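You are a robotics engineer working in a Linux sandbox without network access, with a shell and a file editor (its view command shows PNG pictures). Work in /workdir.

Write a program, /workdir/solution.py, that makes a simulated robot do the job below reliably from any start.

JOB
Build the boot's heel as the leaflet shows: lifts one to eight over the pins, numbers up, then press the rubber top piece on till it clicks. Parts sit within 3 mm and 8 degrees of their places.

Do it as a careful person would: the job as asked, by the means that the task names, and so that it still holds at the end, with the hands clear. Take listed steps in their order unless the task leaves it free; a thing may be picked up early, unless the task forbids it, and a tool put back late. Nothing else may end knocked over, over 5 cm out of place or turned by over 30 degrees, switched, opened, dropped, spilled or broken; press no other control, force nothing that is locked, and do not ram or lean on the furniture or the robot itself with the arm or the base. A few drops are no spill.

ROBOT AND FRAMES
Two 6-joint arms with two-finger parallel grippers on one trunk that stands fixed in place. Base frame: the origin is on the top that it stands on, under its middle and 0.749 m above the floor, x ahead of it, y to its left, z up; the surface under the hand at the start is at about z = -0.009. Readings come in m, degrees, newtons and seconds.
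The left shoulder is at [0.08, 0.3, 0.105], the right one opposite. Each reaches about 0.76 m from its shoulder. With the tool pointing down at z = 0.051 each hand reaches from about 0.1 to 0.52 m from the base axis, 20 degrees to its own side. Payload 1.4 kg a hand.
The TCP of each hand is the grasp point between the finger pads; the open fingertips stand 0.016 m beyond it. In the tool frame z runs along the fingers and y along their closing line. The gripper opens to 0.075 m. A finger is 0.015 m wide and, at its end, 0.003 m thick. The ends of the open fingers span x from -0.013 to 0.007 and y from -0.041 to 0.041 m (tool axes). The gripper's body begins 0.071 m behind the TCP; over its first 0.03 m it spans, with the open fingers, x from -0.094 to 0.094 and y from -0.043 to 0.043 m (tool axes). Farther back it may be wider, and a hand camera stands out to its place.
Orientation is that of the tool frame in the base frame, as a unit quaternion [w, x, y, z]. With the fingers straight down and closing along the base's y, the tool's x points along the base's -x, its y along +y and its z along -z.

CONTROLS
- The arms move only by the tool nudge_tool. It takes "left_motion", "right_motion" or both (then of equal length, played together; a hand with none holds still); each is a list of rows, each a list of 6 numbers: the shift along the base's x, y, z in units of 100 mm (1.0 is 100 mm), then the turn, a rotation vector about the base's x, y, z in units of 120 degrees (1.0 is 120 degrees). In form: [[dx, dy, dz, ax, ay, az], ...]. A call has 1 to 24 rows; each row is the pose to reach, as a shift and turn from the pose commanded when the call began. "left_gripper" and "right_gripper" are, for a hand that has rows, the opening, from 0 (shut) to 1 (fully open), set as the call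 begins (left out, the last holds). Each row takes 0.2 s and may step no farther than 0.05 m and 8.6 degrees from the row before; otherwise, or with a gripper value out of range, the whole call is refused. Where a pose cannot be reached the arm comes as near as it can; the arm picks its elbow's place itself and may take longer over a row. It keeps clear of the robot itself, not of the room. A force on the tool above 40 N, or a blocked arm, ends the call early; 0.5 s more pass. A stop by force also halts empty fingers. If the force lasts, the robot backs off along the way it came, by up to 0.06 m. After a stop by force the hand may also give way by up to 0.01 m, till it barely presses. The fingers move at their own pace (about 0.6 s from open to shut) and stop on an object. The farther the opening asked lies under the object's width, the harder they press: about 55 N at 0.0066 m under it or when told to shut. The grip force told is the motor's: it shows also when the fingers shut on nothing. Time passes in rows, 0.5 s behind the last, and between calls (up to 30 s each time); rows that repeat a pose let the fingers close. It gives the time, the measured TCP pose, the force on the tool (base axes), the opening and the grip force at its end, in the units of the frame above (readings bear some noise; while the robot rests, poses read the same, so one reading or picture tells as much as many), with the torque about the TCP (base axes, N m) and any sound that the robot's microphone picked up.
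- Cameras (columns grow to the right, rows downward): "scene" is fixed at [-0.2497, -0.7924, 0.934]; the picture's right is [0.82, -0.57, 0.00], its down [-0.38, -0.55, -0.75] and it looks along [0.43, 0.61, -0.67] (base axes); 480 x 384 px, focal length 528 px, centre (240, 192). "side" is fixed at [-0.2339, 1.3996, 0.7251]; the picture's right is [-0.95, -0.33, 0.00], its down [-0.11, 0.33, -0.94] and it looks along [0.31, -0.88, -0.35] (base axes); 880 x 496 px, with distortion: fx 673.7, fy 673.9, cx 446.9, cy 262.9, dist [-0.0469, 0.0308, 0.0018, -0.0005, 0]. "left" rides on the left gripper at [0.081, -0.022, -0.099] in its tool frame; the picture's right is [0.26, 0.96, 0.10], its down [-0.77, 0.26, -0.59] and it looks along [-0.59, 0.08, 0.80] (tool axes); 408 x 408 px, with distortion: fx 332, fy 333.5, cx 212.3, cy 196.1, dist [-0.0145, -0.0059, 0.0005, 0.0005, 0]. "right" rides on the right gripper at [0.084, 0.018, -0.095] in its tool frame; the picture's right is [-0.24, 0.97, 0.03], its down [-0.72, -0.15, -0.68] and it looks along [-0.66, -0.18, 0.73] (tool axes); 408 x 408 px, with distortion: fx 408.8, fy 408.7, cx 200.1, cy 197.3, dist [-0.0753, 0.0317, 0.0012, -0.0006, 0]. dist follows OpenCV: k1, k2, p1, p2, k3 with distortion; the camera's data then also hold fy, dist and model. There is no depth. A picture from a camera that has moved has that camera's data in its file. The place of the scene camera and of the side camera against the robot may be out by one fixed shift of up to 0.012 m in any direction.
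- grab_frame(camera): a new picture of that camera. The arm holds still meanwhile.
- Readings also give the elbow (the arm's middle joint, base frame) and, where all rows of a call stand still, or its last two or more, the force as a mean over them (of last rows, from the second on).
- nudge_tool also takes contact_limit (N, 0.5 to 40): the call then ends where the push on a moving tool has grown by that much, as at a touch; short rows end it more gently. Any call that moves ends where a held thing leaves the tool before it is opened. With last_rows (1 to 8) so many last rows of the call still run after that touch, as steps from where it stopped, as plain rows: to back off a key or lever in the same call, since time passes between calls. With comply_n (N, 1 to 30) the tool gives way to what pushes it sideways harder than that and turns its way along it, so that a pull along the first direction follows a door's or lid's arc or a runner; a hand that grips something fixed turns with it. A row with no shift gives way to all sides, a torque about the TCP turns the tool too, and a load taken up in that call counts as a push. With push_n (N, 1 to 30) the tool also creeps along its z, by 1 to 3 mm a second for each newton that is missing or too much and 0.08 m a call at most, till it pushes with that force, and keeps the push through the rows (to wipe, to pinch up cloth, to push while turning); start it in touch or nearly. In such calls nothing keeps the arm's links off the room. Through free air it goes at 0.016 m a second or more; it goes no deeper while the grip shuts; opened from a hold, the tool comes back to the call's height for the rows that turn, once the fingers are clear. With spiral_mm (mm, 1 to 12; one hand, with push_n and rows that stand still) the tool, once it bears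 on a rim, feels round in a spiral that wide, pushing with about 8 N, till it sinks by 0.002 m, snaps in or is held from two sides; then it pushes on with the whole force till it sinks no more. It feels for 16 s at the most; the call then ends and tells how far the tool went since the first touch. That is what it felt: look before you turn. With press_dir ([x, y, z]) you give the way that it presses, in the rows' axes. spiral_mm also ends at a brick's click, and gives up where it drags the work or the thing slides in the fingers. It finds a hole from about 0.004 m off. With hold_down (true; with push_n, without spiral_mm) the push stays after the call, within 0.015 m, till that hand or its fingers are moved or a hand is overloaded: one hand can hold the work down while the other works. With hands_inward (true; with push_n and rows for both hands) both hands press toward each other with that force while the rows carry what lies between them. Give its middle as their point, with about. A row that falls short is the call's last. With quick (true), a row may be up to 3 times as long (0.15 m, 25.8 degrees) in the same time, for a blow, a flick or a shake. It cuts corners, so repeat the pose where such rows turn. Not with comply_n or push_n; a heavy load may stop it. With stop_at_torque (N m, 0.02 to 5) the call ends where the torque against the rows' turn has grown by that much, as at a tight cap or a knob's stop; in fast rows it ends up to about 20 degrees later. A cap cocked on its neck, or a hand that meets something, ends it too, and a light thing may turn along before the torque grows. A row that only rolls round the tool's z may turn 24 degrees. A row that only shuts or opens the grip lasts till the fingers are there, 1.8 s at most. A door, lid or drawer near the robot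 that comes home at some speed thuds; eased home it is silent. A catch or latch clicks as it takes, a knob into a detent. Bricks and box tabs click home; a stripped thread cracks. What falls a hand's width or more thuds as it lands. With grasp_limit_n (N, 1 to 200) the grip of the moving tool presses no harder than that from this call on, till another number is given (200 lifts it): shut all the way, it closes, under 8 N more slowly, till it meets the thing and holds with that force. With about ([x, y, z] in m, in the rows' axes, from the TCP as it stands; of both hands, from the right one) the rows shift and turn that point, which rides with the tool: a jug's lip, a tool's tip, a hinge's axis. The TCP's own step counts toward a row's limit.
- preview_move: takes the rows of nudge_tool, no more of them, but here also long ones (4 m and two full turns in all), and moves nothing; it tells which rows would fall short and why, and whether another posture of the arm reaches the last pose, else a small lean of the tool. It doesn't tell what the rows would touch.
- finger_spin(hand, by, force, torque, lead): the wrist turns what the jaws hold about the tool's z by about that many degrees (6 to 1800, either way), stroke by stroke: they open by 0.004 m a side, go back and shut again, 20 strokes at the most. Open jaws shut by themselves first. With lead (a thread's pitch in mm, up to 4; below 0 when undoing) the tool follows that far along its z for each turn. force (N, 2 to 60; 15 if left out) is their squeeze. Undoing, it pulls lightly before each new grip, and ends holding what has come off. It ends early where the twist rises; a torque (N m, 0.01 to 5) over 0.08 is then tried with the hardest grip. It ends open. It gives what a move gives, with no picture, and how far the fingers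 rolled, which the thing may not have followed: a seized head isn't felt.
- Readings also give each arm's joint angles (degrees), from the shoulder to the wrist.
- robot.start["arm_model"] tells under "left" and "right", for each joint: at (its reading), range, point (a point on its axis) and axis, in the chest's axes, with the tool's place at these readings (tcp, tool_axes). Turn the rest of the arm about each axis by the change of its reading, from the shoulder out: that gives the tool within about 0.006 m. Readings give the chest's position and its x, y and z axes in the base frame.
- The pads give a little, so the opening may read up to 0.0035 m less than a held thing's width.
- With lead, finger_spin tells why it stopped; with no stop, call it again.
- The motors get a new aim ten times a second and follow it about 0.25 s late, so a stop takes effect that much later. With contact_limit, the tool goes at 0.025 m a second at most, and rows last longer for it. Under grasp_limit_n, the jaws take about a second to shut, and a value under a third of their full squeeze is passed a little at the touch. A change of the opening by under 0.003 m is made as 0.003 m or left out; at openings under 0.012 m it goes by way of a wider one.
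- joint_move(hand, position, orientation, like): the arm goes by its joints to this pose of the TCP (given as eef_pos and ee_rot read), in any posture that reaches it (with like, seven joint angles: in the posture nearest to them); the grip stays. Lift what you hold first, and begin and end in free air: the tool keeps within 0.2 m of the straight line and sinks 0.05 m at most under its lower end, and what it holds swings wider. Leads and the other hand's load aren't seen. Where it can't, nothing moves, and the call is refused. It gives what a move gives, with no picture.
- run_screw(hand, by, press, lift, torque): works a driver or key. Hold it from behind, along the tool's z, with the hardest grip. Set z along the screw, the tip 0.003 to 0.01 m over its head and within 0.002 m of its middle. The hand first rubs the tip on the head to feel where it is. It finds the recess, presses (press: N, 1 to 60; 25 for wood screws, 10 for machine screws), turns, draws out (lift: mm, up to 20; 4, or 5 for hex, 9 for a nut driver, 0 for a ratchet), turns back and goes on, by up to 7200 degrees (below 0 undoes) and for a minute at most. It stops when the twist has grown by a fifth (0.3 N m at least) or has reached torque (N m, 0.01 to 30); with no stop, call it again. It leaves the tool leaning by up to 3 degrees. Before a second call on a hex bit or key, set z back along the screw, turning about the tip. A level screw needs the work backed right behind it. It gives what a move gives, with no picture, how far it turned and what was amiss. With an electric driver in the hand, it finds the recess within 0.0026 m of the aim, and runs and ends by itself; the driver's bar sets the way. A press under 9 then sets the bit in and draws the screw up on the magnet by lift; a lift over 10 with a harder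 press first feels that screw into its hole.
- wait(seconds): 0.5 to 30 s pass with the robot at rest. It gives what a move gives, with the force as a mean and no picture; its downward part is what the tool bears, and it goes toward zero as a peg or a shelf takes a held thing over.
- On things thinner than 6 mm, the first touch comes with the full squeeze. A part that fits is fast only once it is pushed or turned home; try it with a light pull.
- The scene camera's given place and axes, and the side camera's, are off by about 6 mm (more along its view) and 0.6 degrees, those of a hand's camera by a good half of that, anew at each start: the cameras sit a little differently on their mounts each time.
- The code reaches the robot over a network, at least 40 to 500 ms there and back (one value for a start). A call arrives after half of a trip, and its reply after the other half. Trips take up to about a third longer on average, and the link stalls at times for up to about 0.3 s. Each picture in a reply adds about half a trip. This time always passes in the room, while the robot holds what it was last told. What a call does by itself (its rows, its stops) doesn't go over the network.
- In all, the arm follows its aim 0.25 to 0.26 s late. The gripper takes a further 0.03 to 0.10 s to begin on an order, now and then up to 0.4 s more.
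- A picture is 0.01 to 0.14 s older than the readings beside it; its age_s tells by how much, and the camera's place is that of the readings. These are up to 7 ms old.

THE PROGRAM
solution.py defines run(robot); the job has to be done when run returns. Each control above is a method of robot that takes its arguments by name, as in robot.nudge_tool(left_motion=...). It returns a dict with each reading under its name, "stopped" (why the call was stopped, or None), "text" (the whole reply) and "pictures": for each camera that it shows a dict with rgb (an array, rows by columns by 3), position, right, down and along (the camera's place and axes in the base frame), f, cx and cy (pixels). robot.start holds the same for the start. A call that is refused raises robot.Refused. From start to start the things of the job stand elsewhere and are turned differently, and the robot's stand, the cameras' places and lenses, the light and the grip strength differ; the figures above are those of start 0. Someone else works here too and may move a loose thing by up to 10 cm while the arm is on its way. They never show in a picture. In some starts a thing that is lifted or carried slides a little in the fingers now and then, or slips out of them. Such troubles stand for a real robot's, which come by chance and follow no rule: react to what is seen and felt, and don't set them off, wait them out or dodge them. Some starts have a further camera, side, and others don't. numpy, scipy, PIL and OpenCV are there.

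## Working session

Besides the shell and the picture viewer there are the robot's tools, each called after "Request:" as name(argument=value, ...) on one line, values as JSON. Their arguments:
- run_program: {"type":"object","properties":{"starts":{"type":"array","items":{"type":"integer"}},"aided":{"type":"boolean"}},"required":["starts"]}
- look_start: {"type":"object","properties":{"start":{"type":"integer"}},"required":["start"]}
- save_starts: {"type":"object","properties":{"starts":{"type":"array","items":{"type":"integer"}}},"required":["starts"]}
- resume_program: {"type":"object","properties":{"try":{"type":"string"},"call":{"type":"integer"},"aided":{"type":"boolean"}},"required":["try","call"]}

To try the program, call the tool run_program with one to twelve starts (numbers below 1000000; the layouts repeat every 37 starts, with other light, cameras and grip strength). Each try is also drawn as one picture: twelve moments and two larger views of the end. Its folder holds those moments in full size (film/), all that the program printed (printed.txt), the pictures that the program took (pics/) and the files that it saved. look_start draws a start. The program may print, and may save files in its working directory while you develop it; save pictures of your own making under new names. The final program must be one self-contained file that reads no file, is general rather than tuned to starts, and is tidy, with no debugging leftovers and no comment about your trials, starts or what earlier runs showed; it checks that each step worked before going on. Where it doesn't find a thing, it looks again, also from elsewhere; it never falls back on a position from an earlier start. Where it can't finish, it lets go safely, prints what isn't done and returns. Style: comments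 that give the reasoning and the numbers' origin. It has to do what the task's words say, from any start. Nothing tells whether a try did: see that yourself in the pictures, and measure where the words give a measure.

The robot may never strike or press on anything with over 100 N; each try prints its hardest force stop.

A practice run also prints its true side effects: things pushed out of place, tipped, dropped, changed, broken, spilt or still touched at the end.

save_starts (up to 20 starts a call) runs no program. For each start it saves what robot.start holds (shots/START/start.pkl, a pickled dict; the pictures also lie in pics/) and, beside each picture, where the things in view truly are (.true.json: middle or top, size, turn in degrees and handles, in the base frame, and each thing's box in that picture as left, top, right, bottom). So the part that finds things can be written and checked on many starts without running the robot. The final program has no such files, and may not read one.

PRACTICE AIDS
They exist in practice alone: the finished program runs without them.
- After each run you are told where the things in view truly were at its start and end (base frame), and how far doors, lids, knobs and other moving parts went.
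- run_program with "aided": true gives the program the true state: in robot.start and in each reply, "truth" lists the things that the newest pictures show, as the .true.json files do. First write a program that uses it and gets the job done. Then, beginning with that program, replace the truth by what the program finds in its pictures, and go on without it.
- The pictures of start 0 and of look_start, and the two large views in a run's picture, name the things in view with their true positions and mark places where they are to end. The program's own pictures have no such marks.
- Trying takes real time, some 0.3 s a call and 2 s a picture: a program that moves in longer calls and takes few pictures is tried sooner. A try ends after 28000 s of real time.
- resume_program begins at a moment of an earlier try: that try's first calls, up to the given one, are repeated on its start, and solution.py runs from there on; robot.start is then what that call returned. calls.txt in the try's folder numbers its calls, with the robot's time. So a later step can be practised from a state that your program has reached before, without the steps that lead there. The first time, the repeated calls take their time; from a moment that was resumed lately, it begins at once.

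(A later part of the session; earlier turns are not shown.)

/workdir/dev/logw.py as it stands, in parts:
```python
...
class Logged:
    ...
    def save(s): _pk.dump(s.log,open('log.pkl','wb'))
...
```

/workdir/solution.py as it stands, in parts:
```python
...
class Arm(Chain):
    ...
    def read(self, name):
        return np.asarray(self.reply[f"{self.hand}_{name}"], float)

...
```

```bash
cd /workdir; cat > dev/sheet.py <<'EOF'
import sys, glob, os
from PIL import Image, ImageDraw
run, a, b, out = sys.argv[1], int(sys.argv[2]), int(sys.argv[3]), sys.argv[4]
S = int(sys.argv[5]) if len(sys.argv) > 5 else 200
fs = [f for f in sorted(glob.glob(f"/workdir/runs/{run}/pics/*.png")) if a <= int(os.path.basename(f).split("_")[0]) <= b]
cols = 1600 // S
rows = -(-len(fs) // cols)
im = Image.new("RGB", (cols * S, rows * S))
for i, f in enumerate(fs):
    t = Image.open(f).convert("RGB").resize((S, S))
    d = ImageDraw.Draw(t); d.rectangle([0, 0, 70, 12], fill="black"); d.text((2, 0), os.path.basename(f)[:-4], fill="yellow")
    im.paste(t, (i % cols * S, i // cols * S))
im.save(out)
print(len(fs))
EOF
python3 dev/sheet.py 037_start2062 453 600 /tmp/s2062.png 228; ls runs/038_start2044/pics | grep png | tr '\n' ' ' | cut -c1-1900; python3 dev/sheet.py 038_start2044 150 380 /tmp/s2044.png 200
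```

```text
26
000_left.png 000_right.png 000_scene.png 000_side.png 008_left.png 011_left.png 013_left.png 015_left.png 018_left.png 020_left.png 022_left.png 026_left.png 028_left.png 031_left.png 033_left.png 036_left.png 038_left.png 040_left.png 045_right.png 048_right.png 050_right.png 052_right.png 055_right.png 057_right.png 059_right.png 063_right.png 066_right.png 068_right.png 070_right.png 073_right.png 075_right.png 077_right.png 083_right.png 086_right.png 090_right.png 099_left.png 103_left.png 106_left.png 112_left.png 117_left.png 124_left.png 129_left.png 134_left.png 136_left.png 141_left.png 151_right.png 156_right.png 163_right.png 166_right.png 172_right.png 174_right.png 176_right.png 179_right.png 181_right.png 183_right.png 190_right.png 193_right.png 196_right.png 198_right.png 200_right.png 203_right.png 207_right.png 209_right.png 212_right.png 214_right.png 216_right.png 225_right.png 227_right.png 230_right.png 232_right.png 234_right.png 242_right.png 244_right.png 246_right.png 248_right.png 251_right.png 257_right.png 265_right.png 267_right.png 269_right.png 271_right.png 274_right.png 282_right.png 284_right.png 287_right.png 289_right.png 291_right.png 296_right.png 298_right.png 301_right.png 303_right.png 305_right.png 310_right.png 318_right.png 320_right.png 322_right.png 324_right.png 334_right.png 349_right.png 352_right.png 356_right.png 363_right.png 373_left.png 377_left.png 386_left.png 389_left.png 393_left.png 397_left.png 403_left.png 405_left.png 409_left.png 418_right.png 422_right.png 444_right.png 448_right.png 452_right.png 461_right.png 471_left.png 475_left.png 483_left.png 486_left.png 494_left.png 496_left.png 498_left.png 500_left.png 502_left.png 507_left.png 509_left.png 514_left.png 520_left.png 523_left.png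 528_left.png 532_left.png 535_left.png 537_left.png 541_left.png 548_left.png 552_left.png 556_left.png 559_left.pn
59
```

View /tmp/s2062.png

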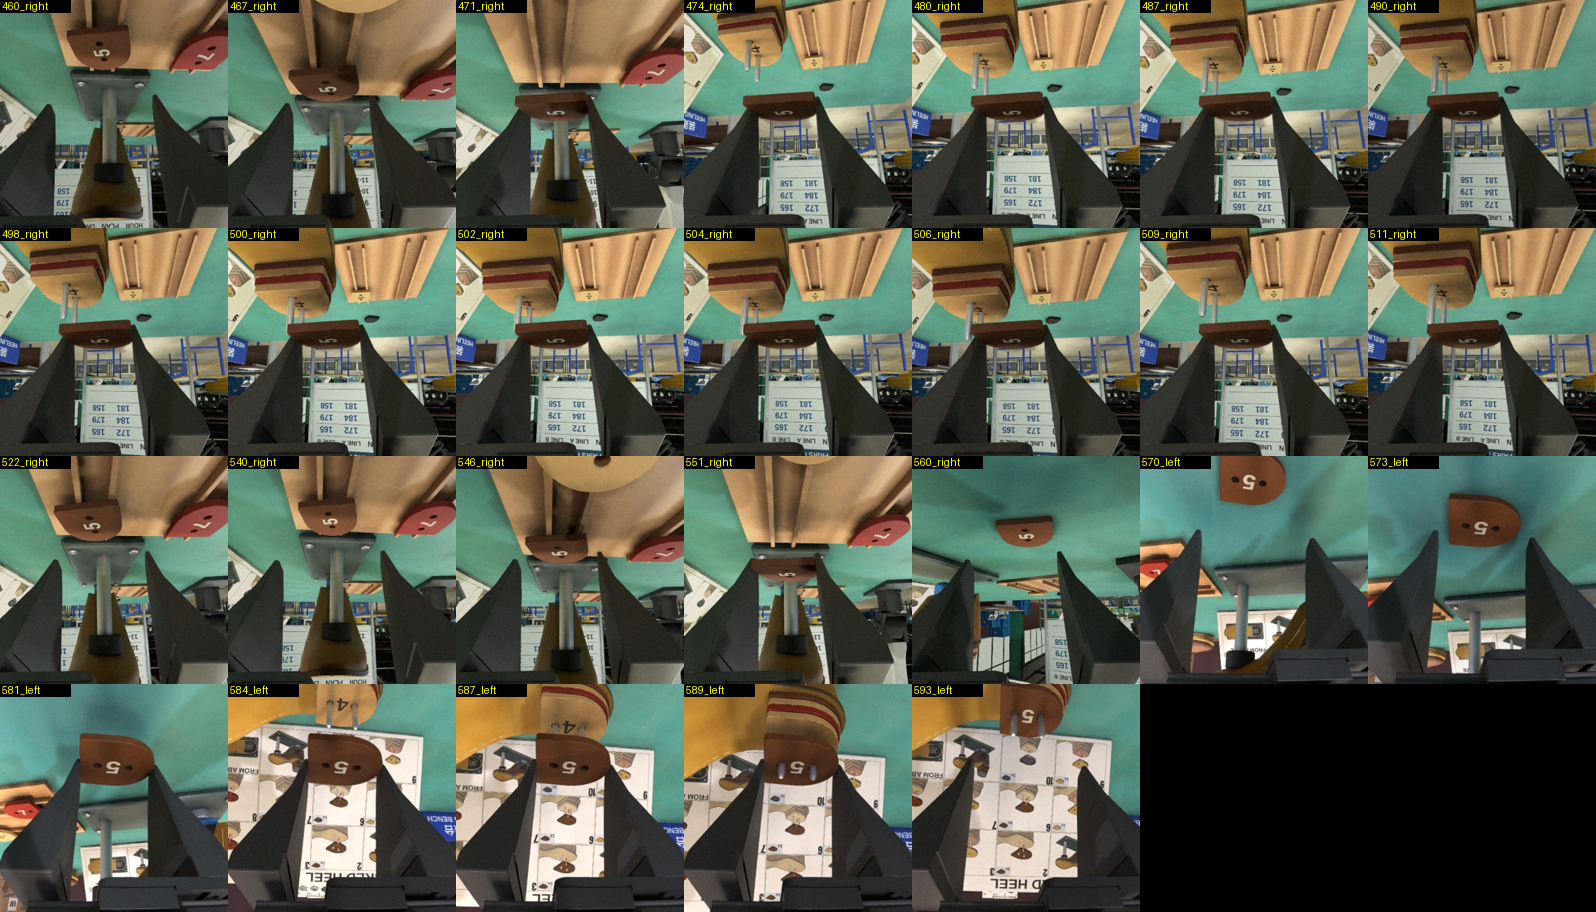

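View /tmp/s2044.png

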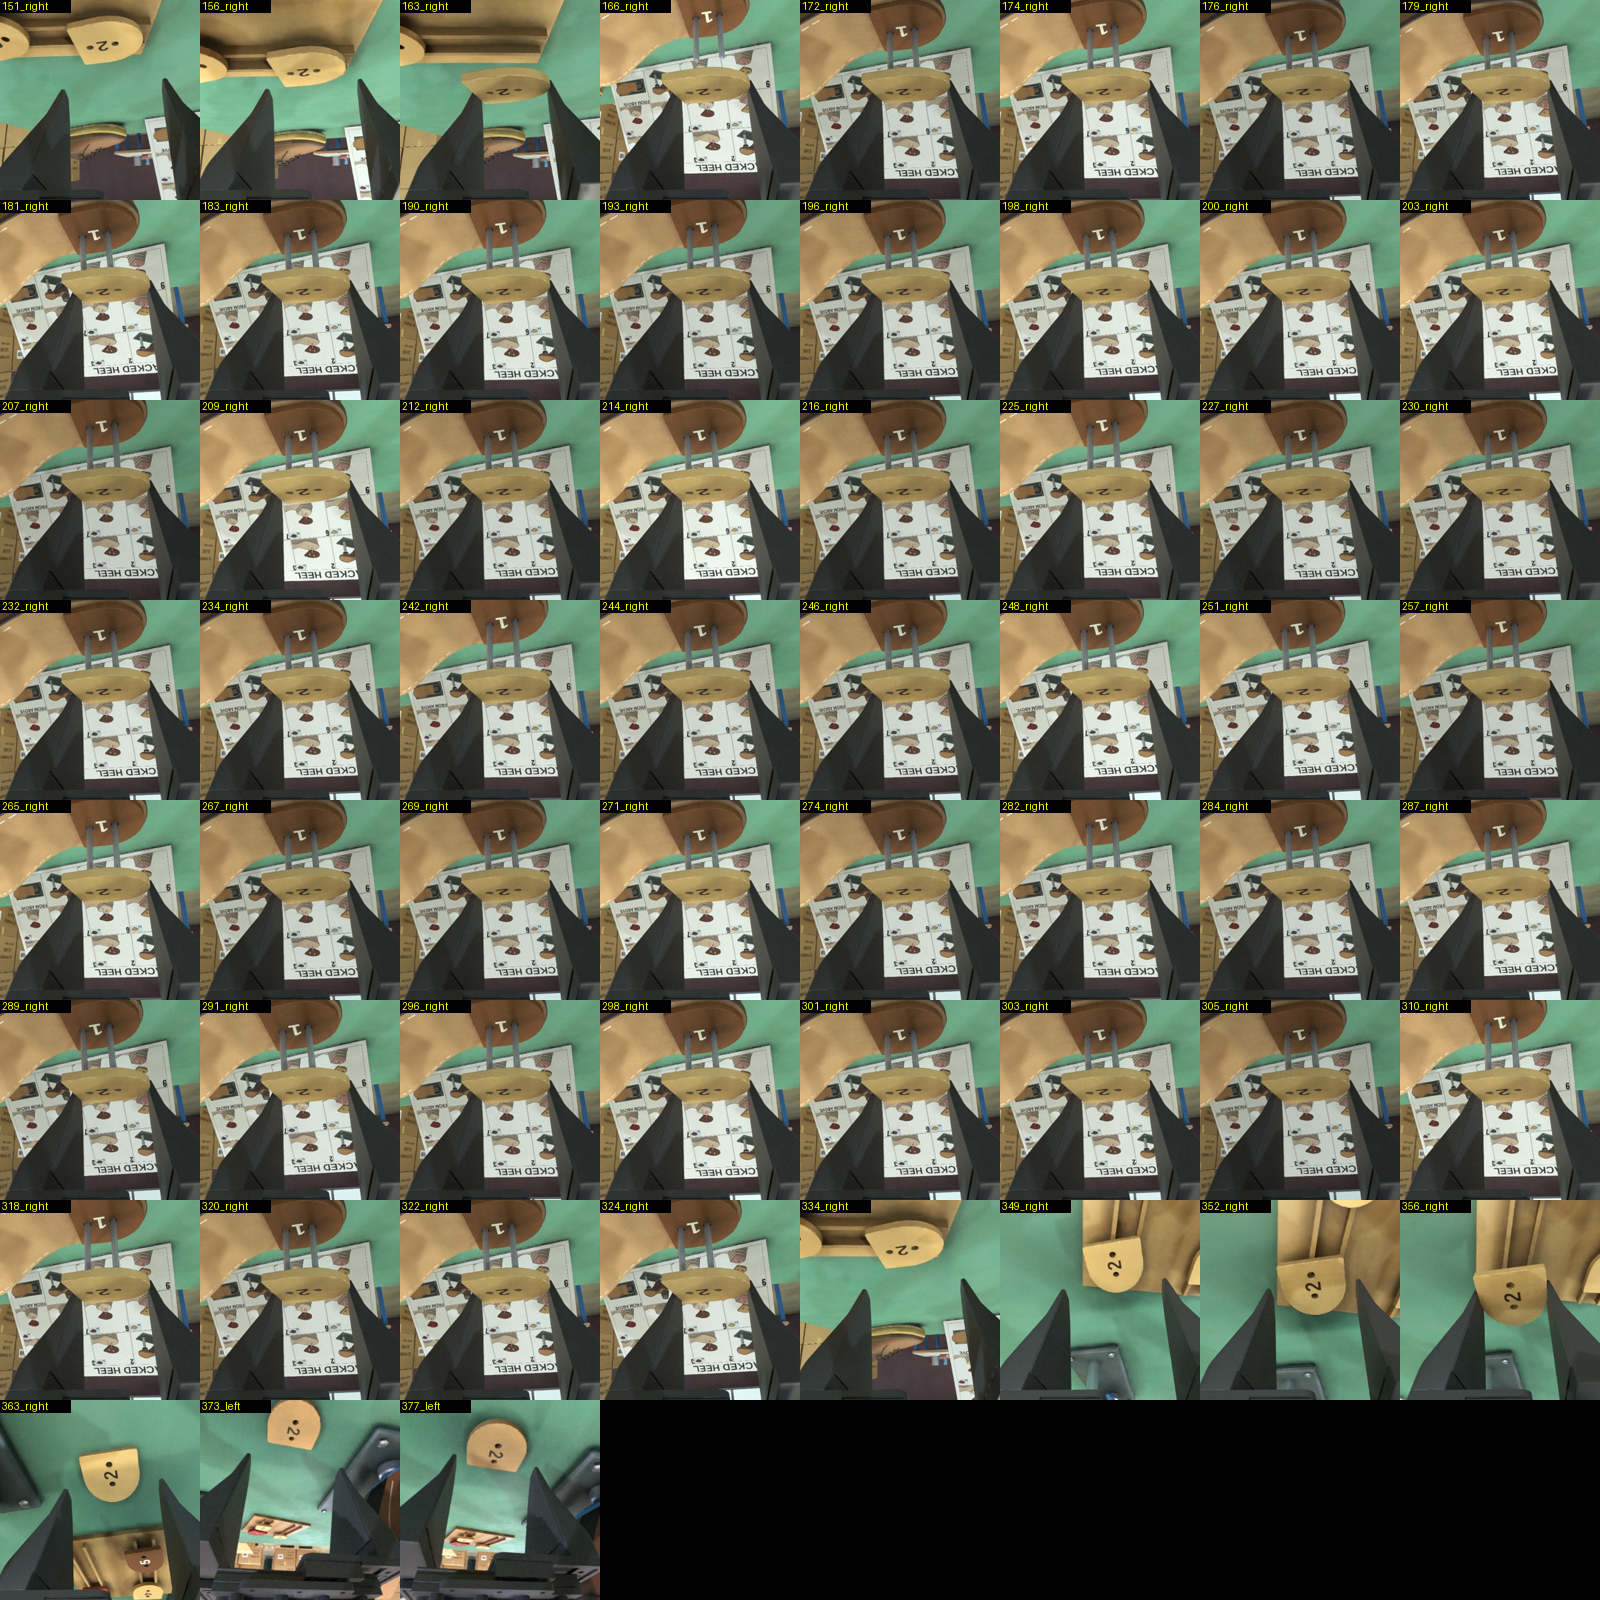

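```bash
cd /workdir; for d in runs/03[678]_*; do cmp -s $d/solution.py solution.py || echo "differs $d"; done; ls -d runs/03[678]_* | wc -l; grep -l "The heel is built" runs/03[678]_*/printed.txt | wc -l; grep -v "The heel is built" runs/03[678]_*/printed.txt | sed 's#runs/##; s#/printed.txt##'; python3 -c "import ast;ast.parse(open('solution.py').read());print('parses')"; grep -n "open(\|truth\|pickle\|imwrite\|np.load\|np.save" solution.py; grep -n "^import\|^from" solution.py
```

```text
36
36
036_start1001:Part 9: it is no longer where it was.
036_start1005:Part 6: the fingers do not get down beside it.
036_start1006:Part 3: the fingers do not get down beside it.
036_start1007:Part 9: it is no longer where it was.
036_start1012:Part 9: it is no longer where it was.
037_start2046:Part 6: it is no longer where it was.
037_start2050:Part 3: it is no longer where it was.
037_start2058:Part 9: it is no longer where it was.
037_start2060:Part 5: it is no longer where it was.
037_start2062:Part 1: the arm falls short.
037_start2062:Part 5: it has slid off the pins.
037_start2064:Part 5: it lies otherwise than before.
038_start2044:Part 2: it has slid off the pins.
038_start2044:Part 3: it lies otherwise than before.
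038_start2049:Part 9: the hand does not get there.
038_start2049:Part 9: the arm falls short.
038_start2053:Part 8: it is no longer where it was.
parses
10:import collections
11:import contextlib
12:import copy
13:import functools
14:import itertools
16:import cv2
17:import numpy as np
18:from scipy import ndimage
19:from scipy.spatial import KDTree
20:from scipy.spatial.transform import Rotation
```

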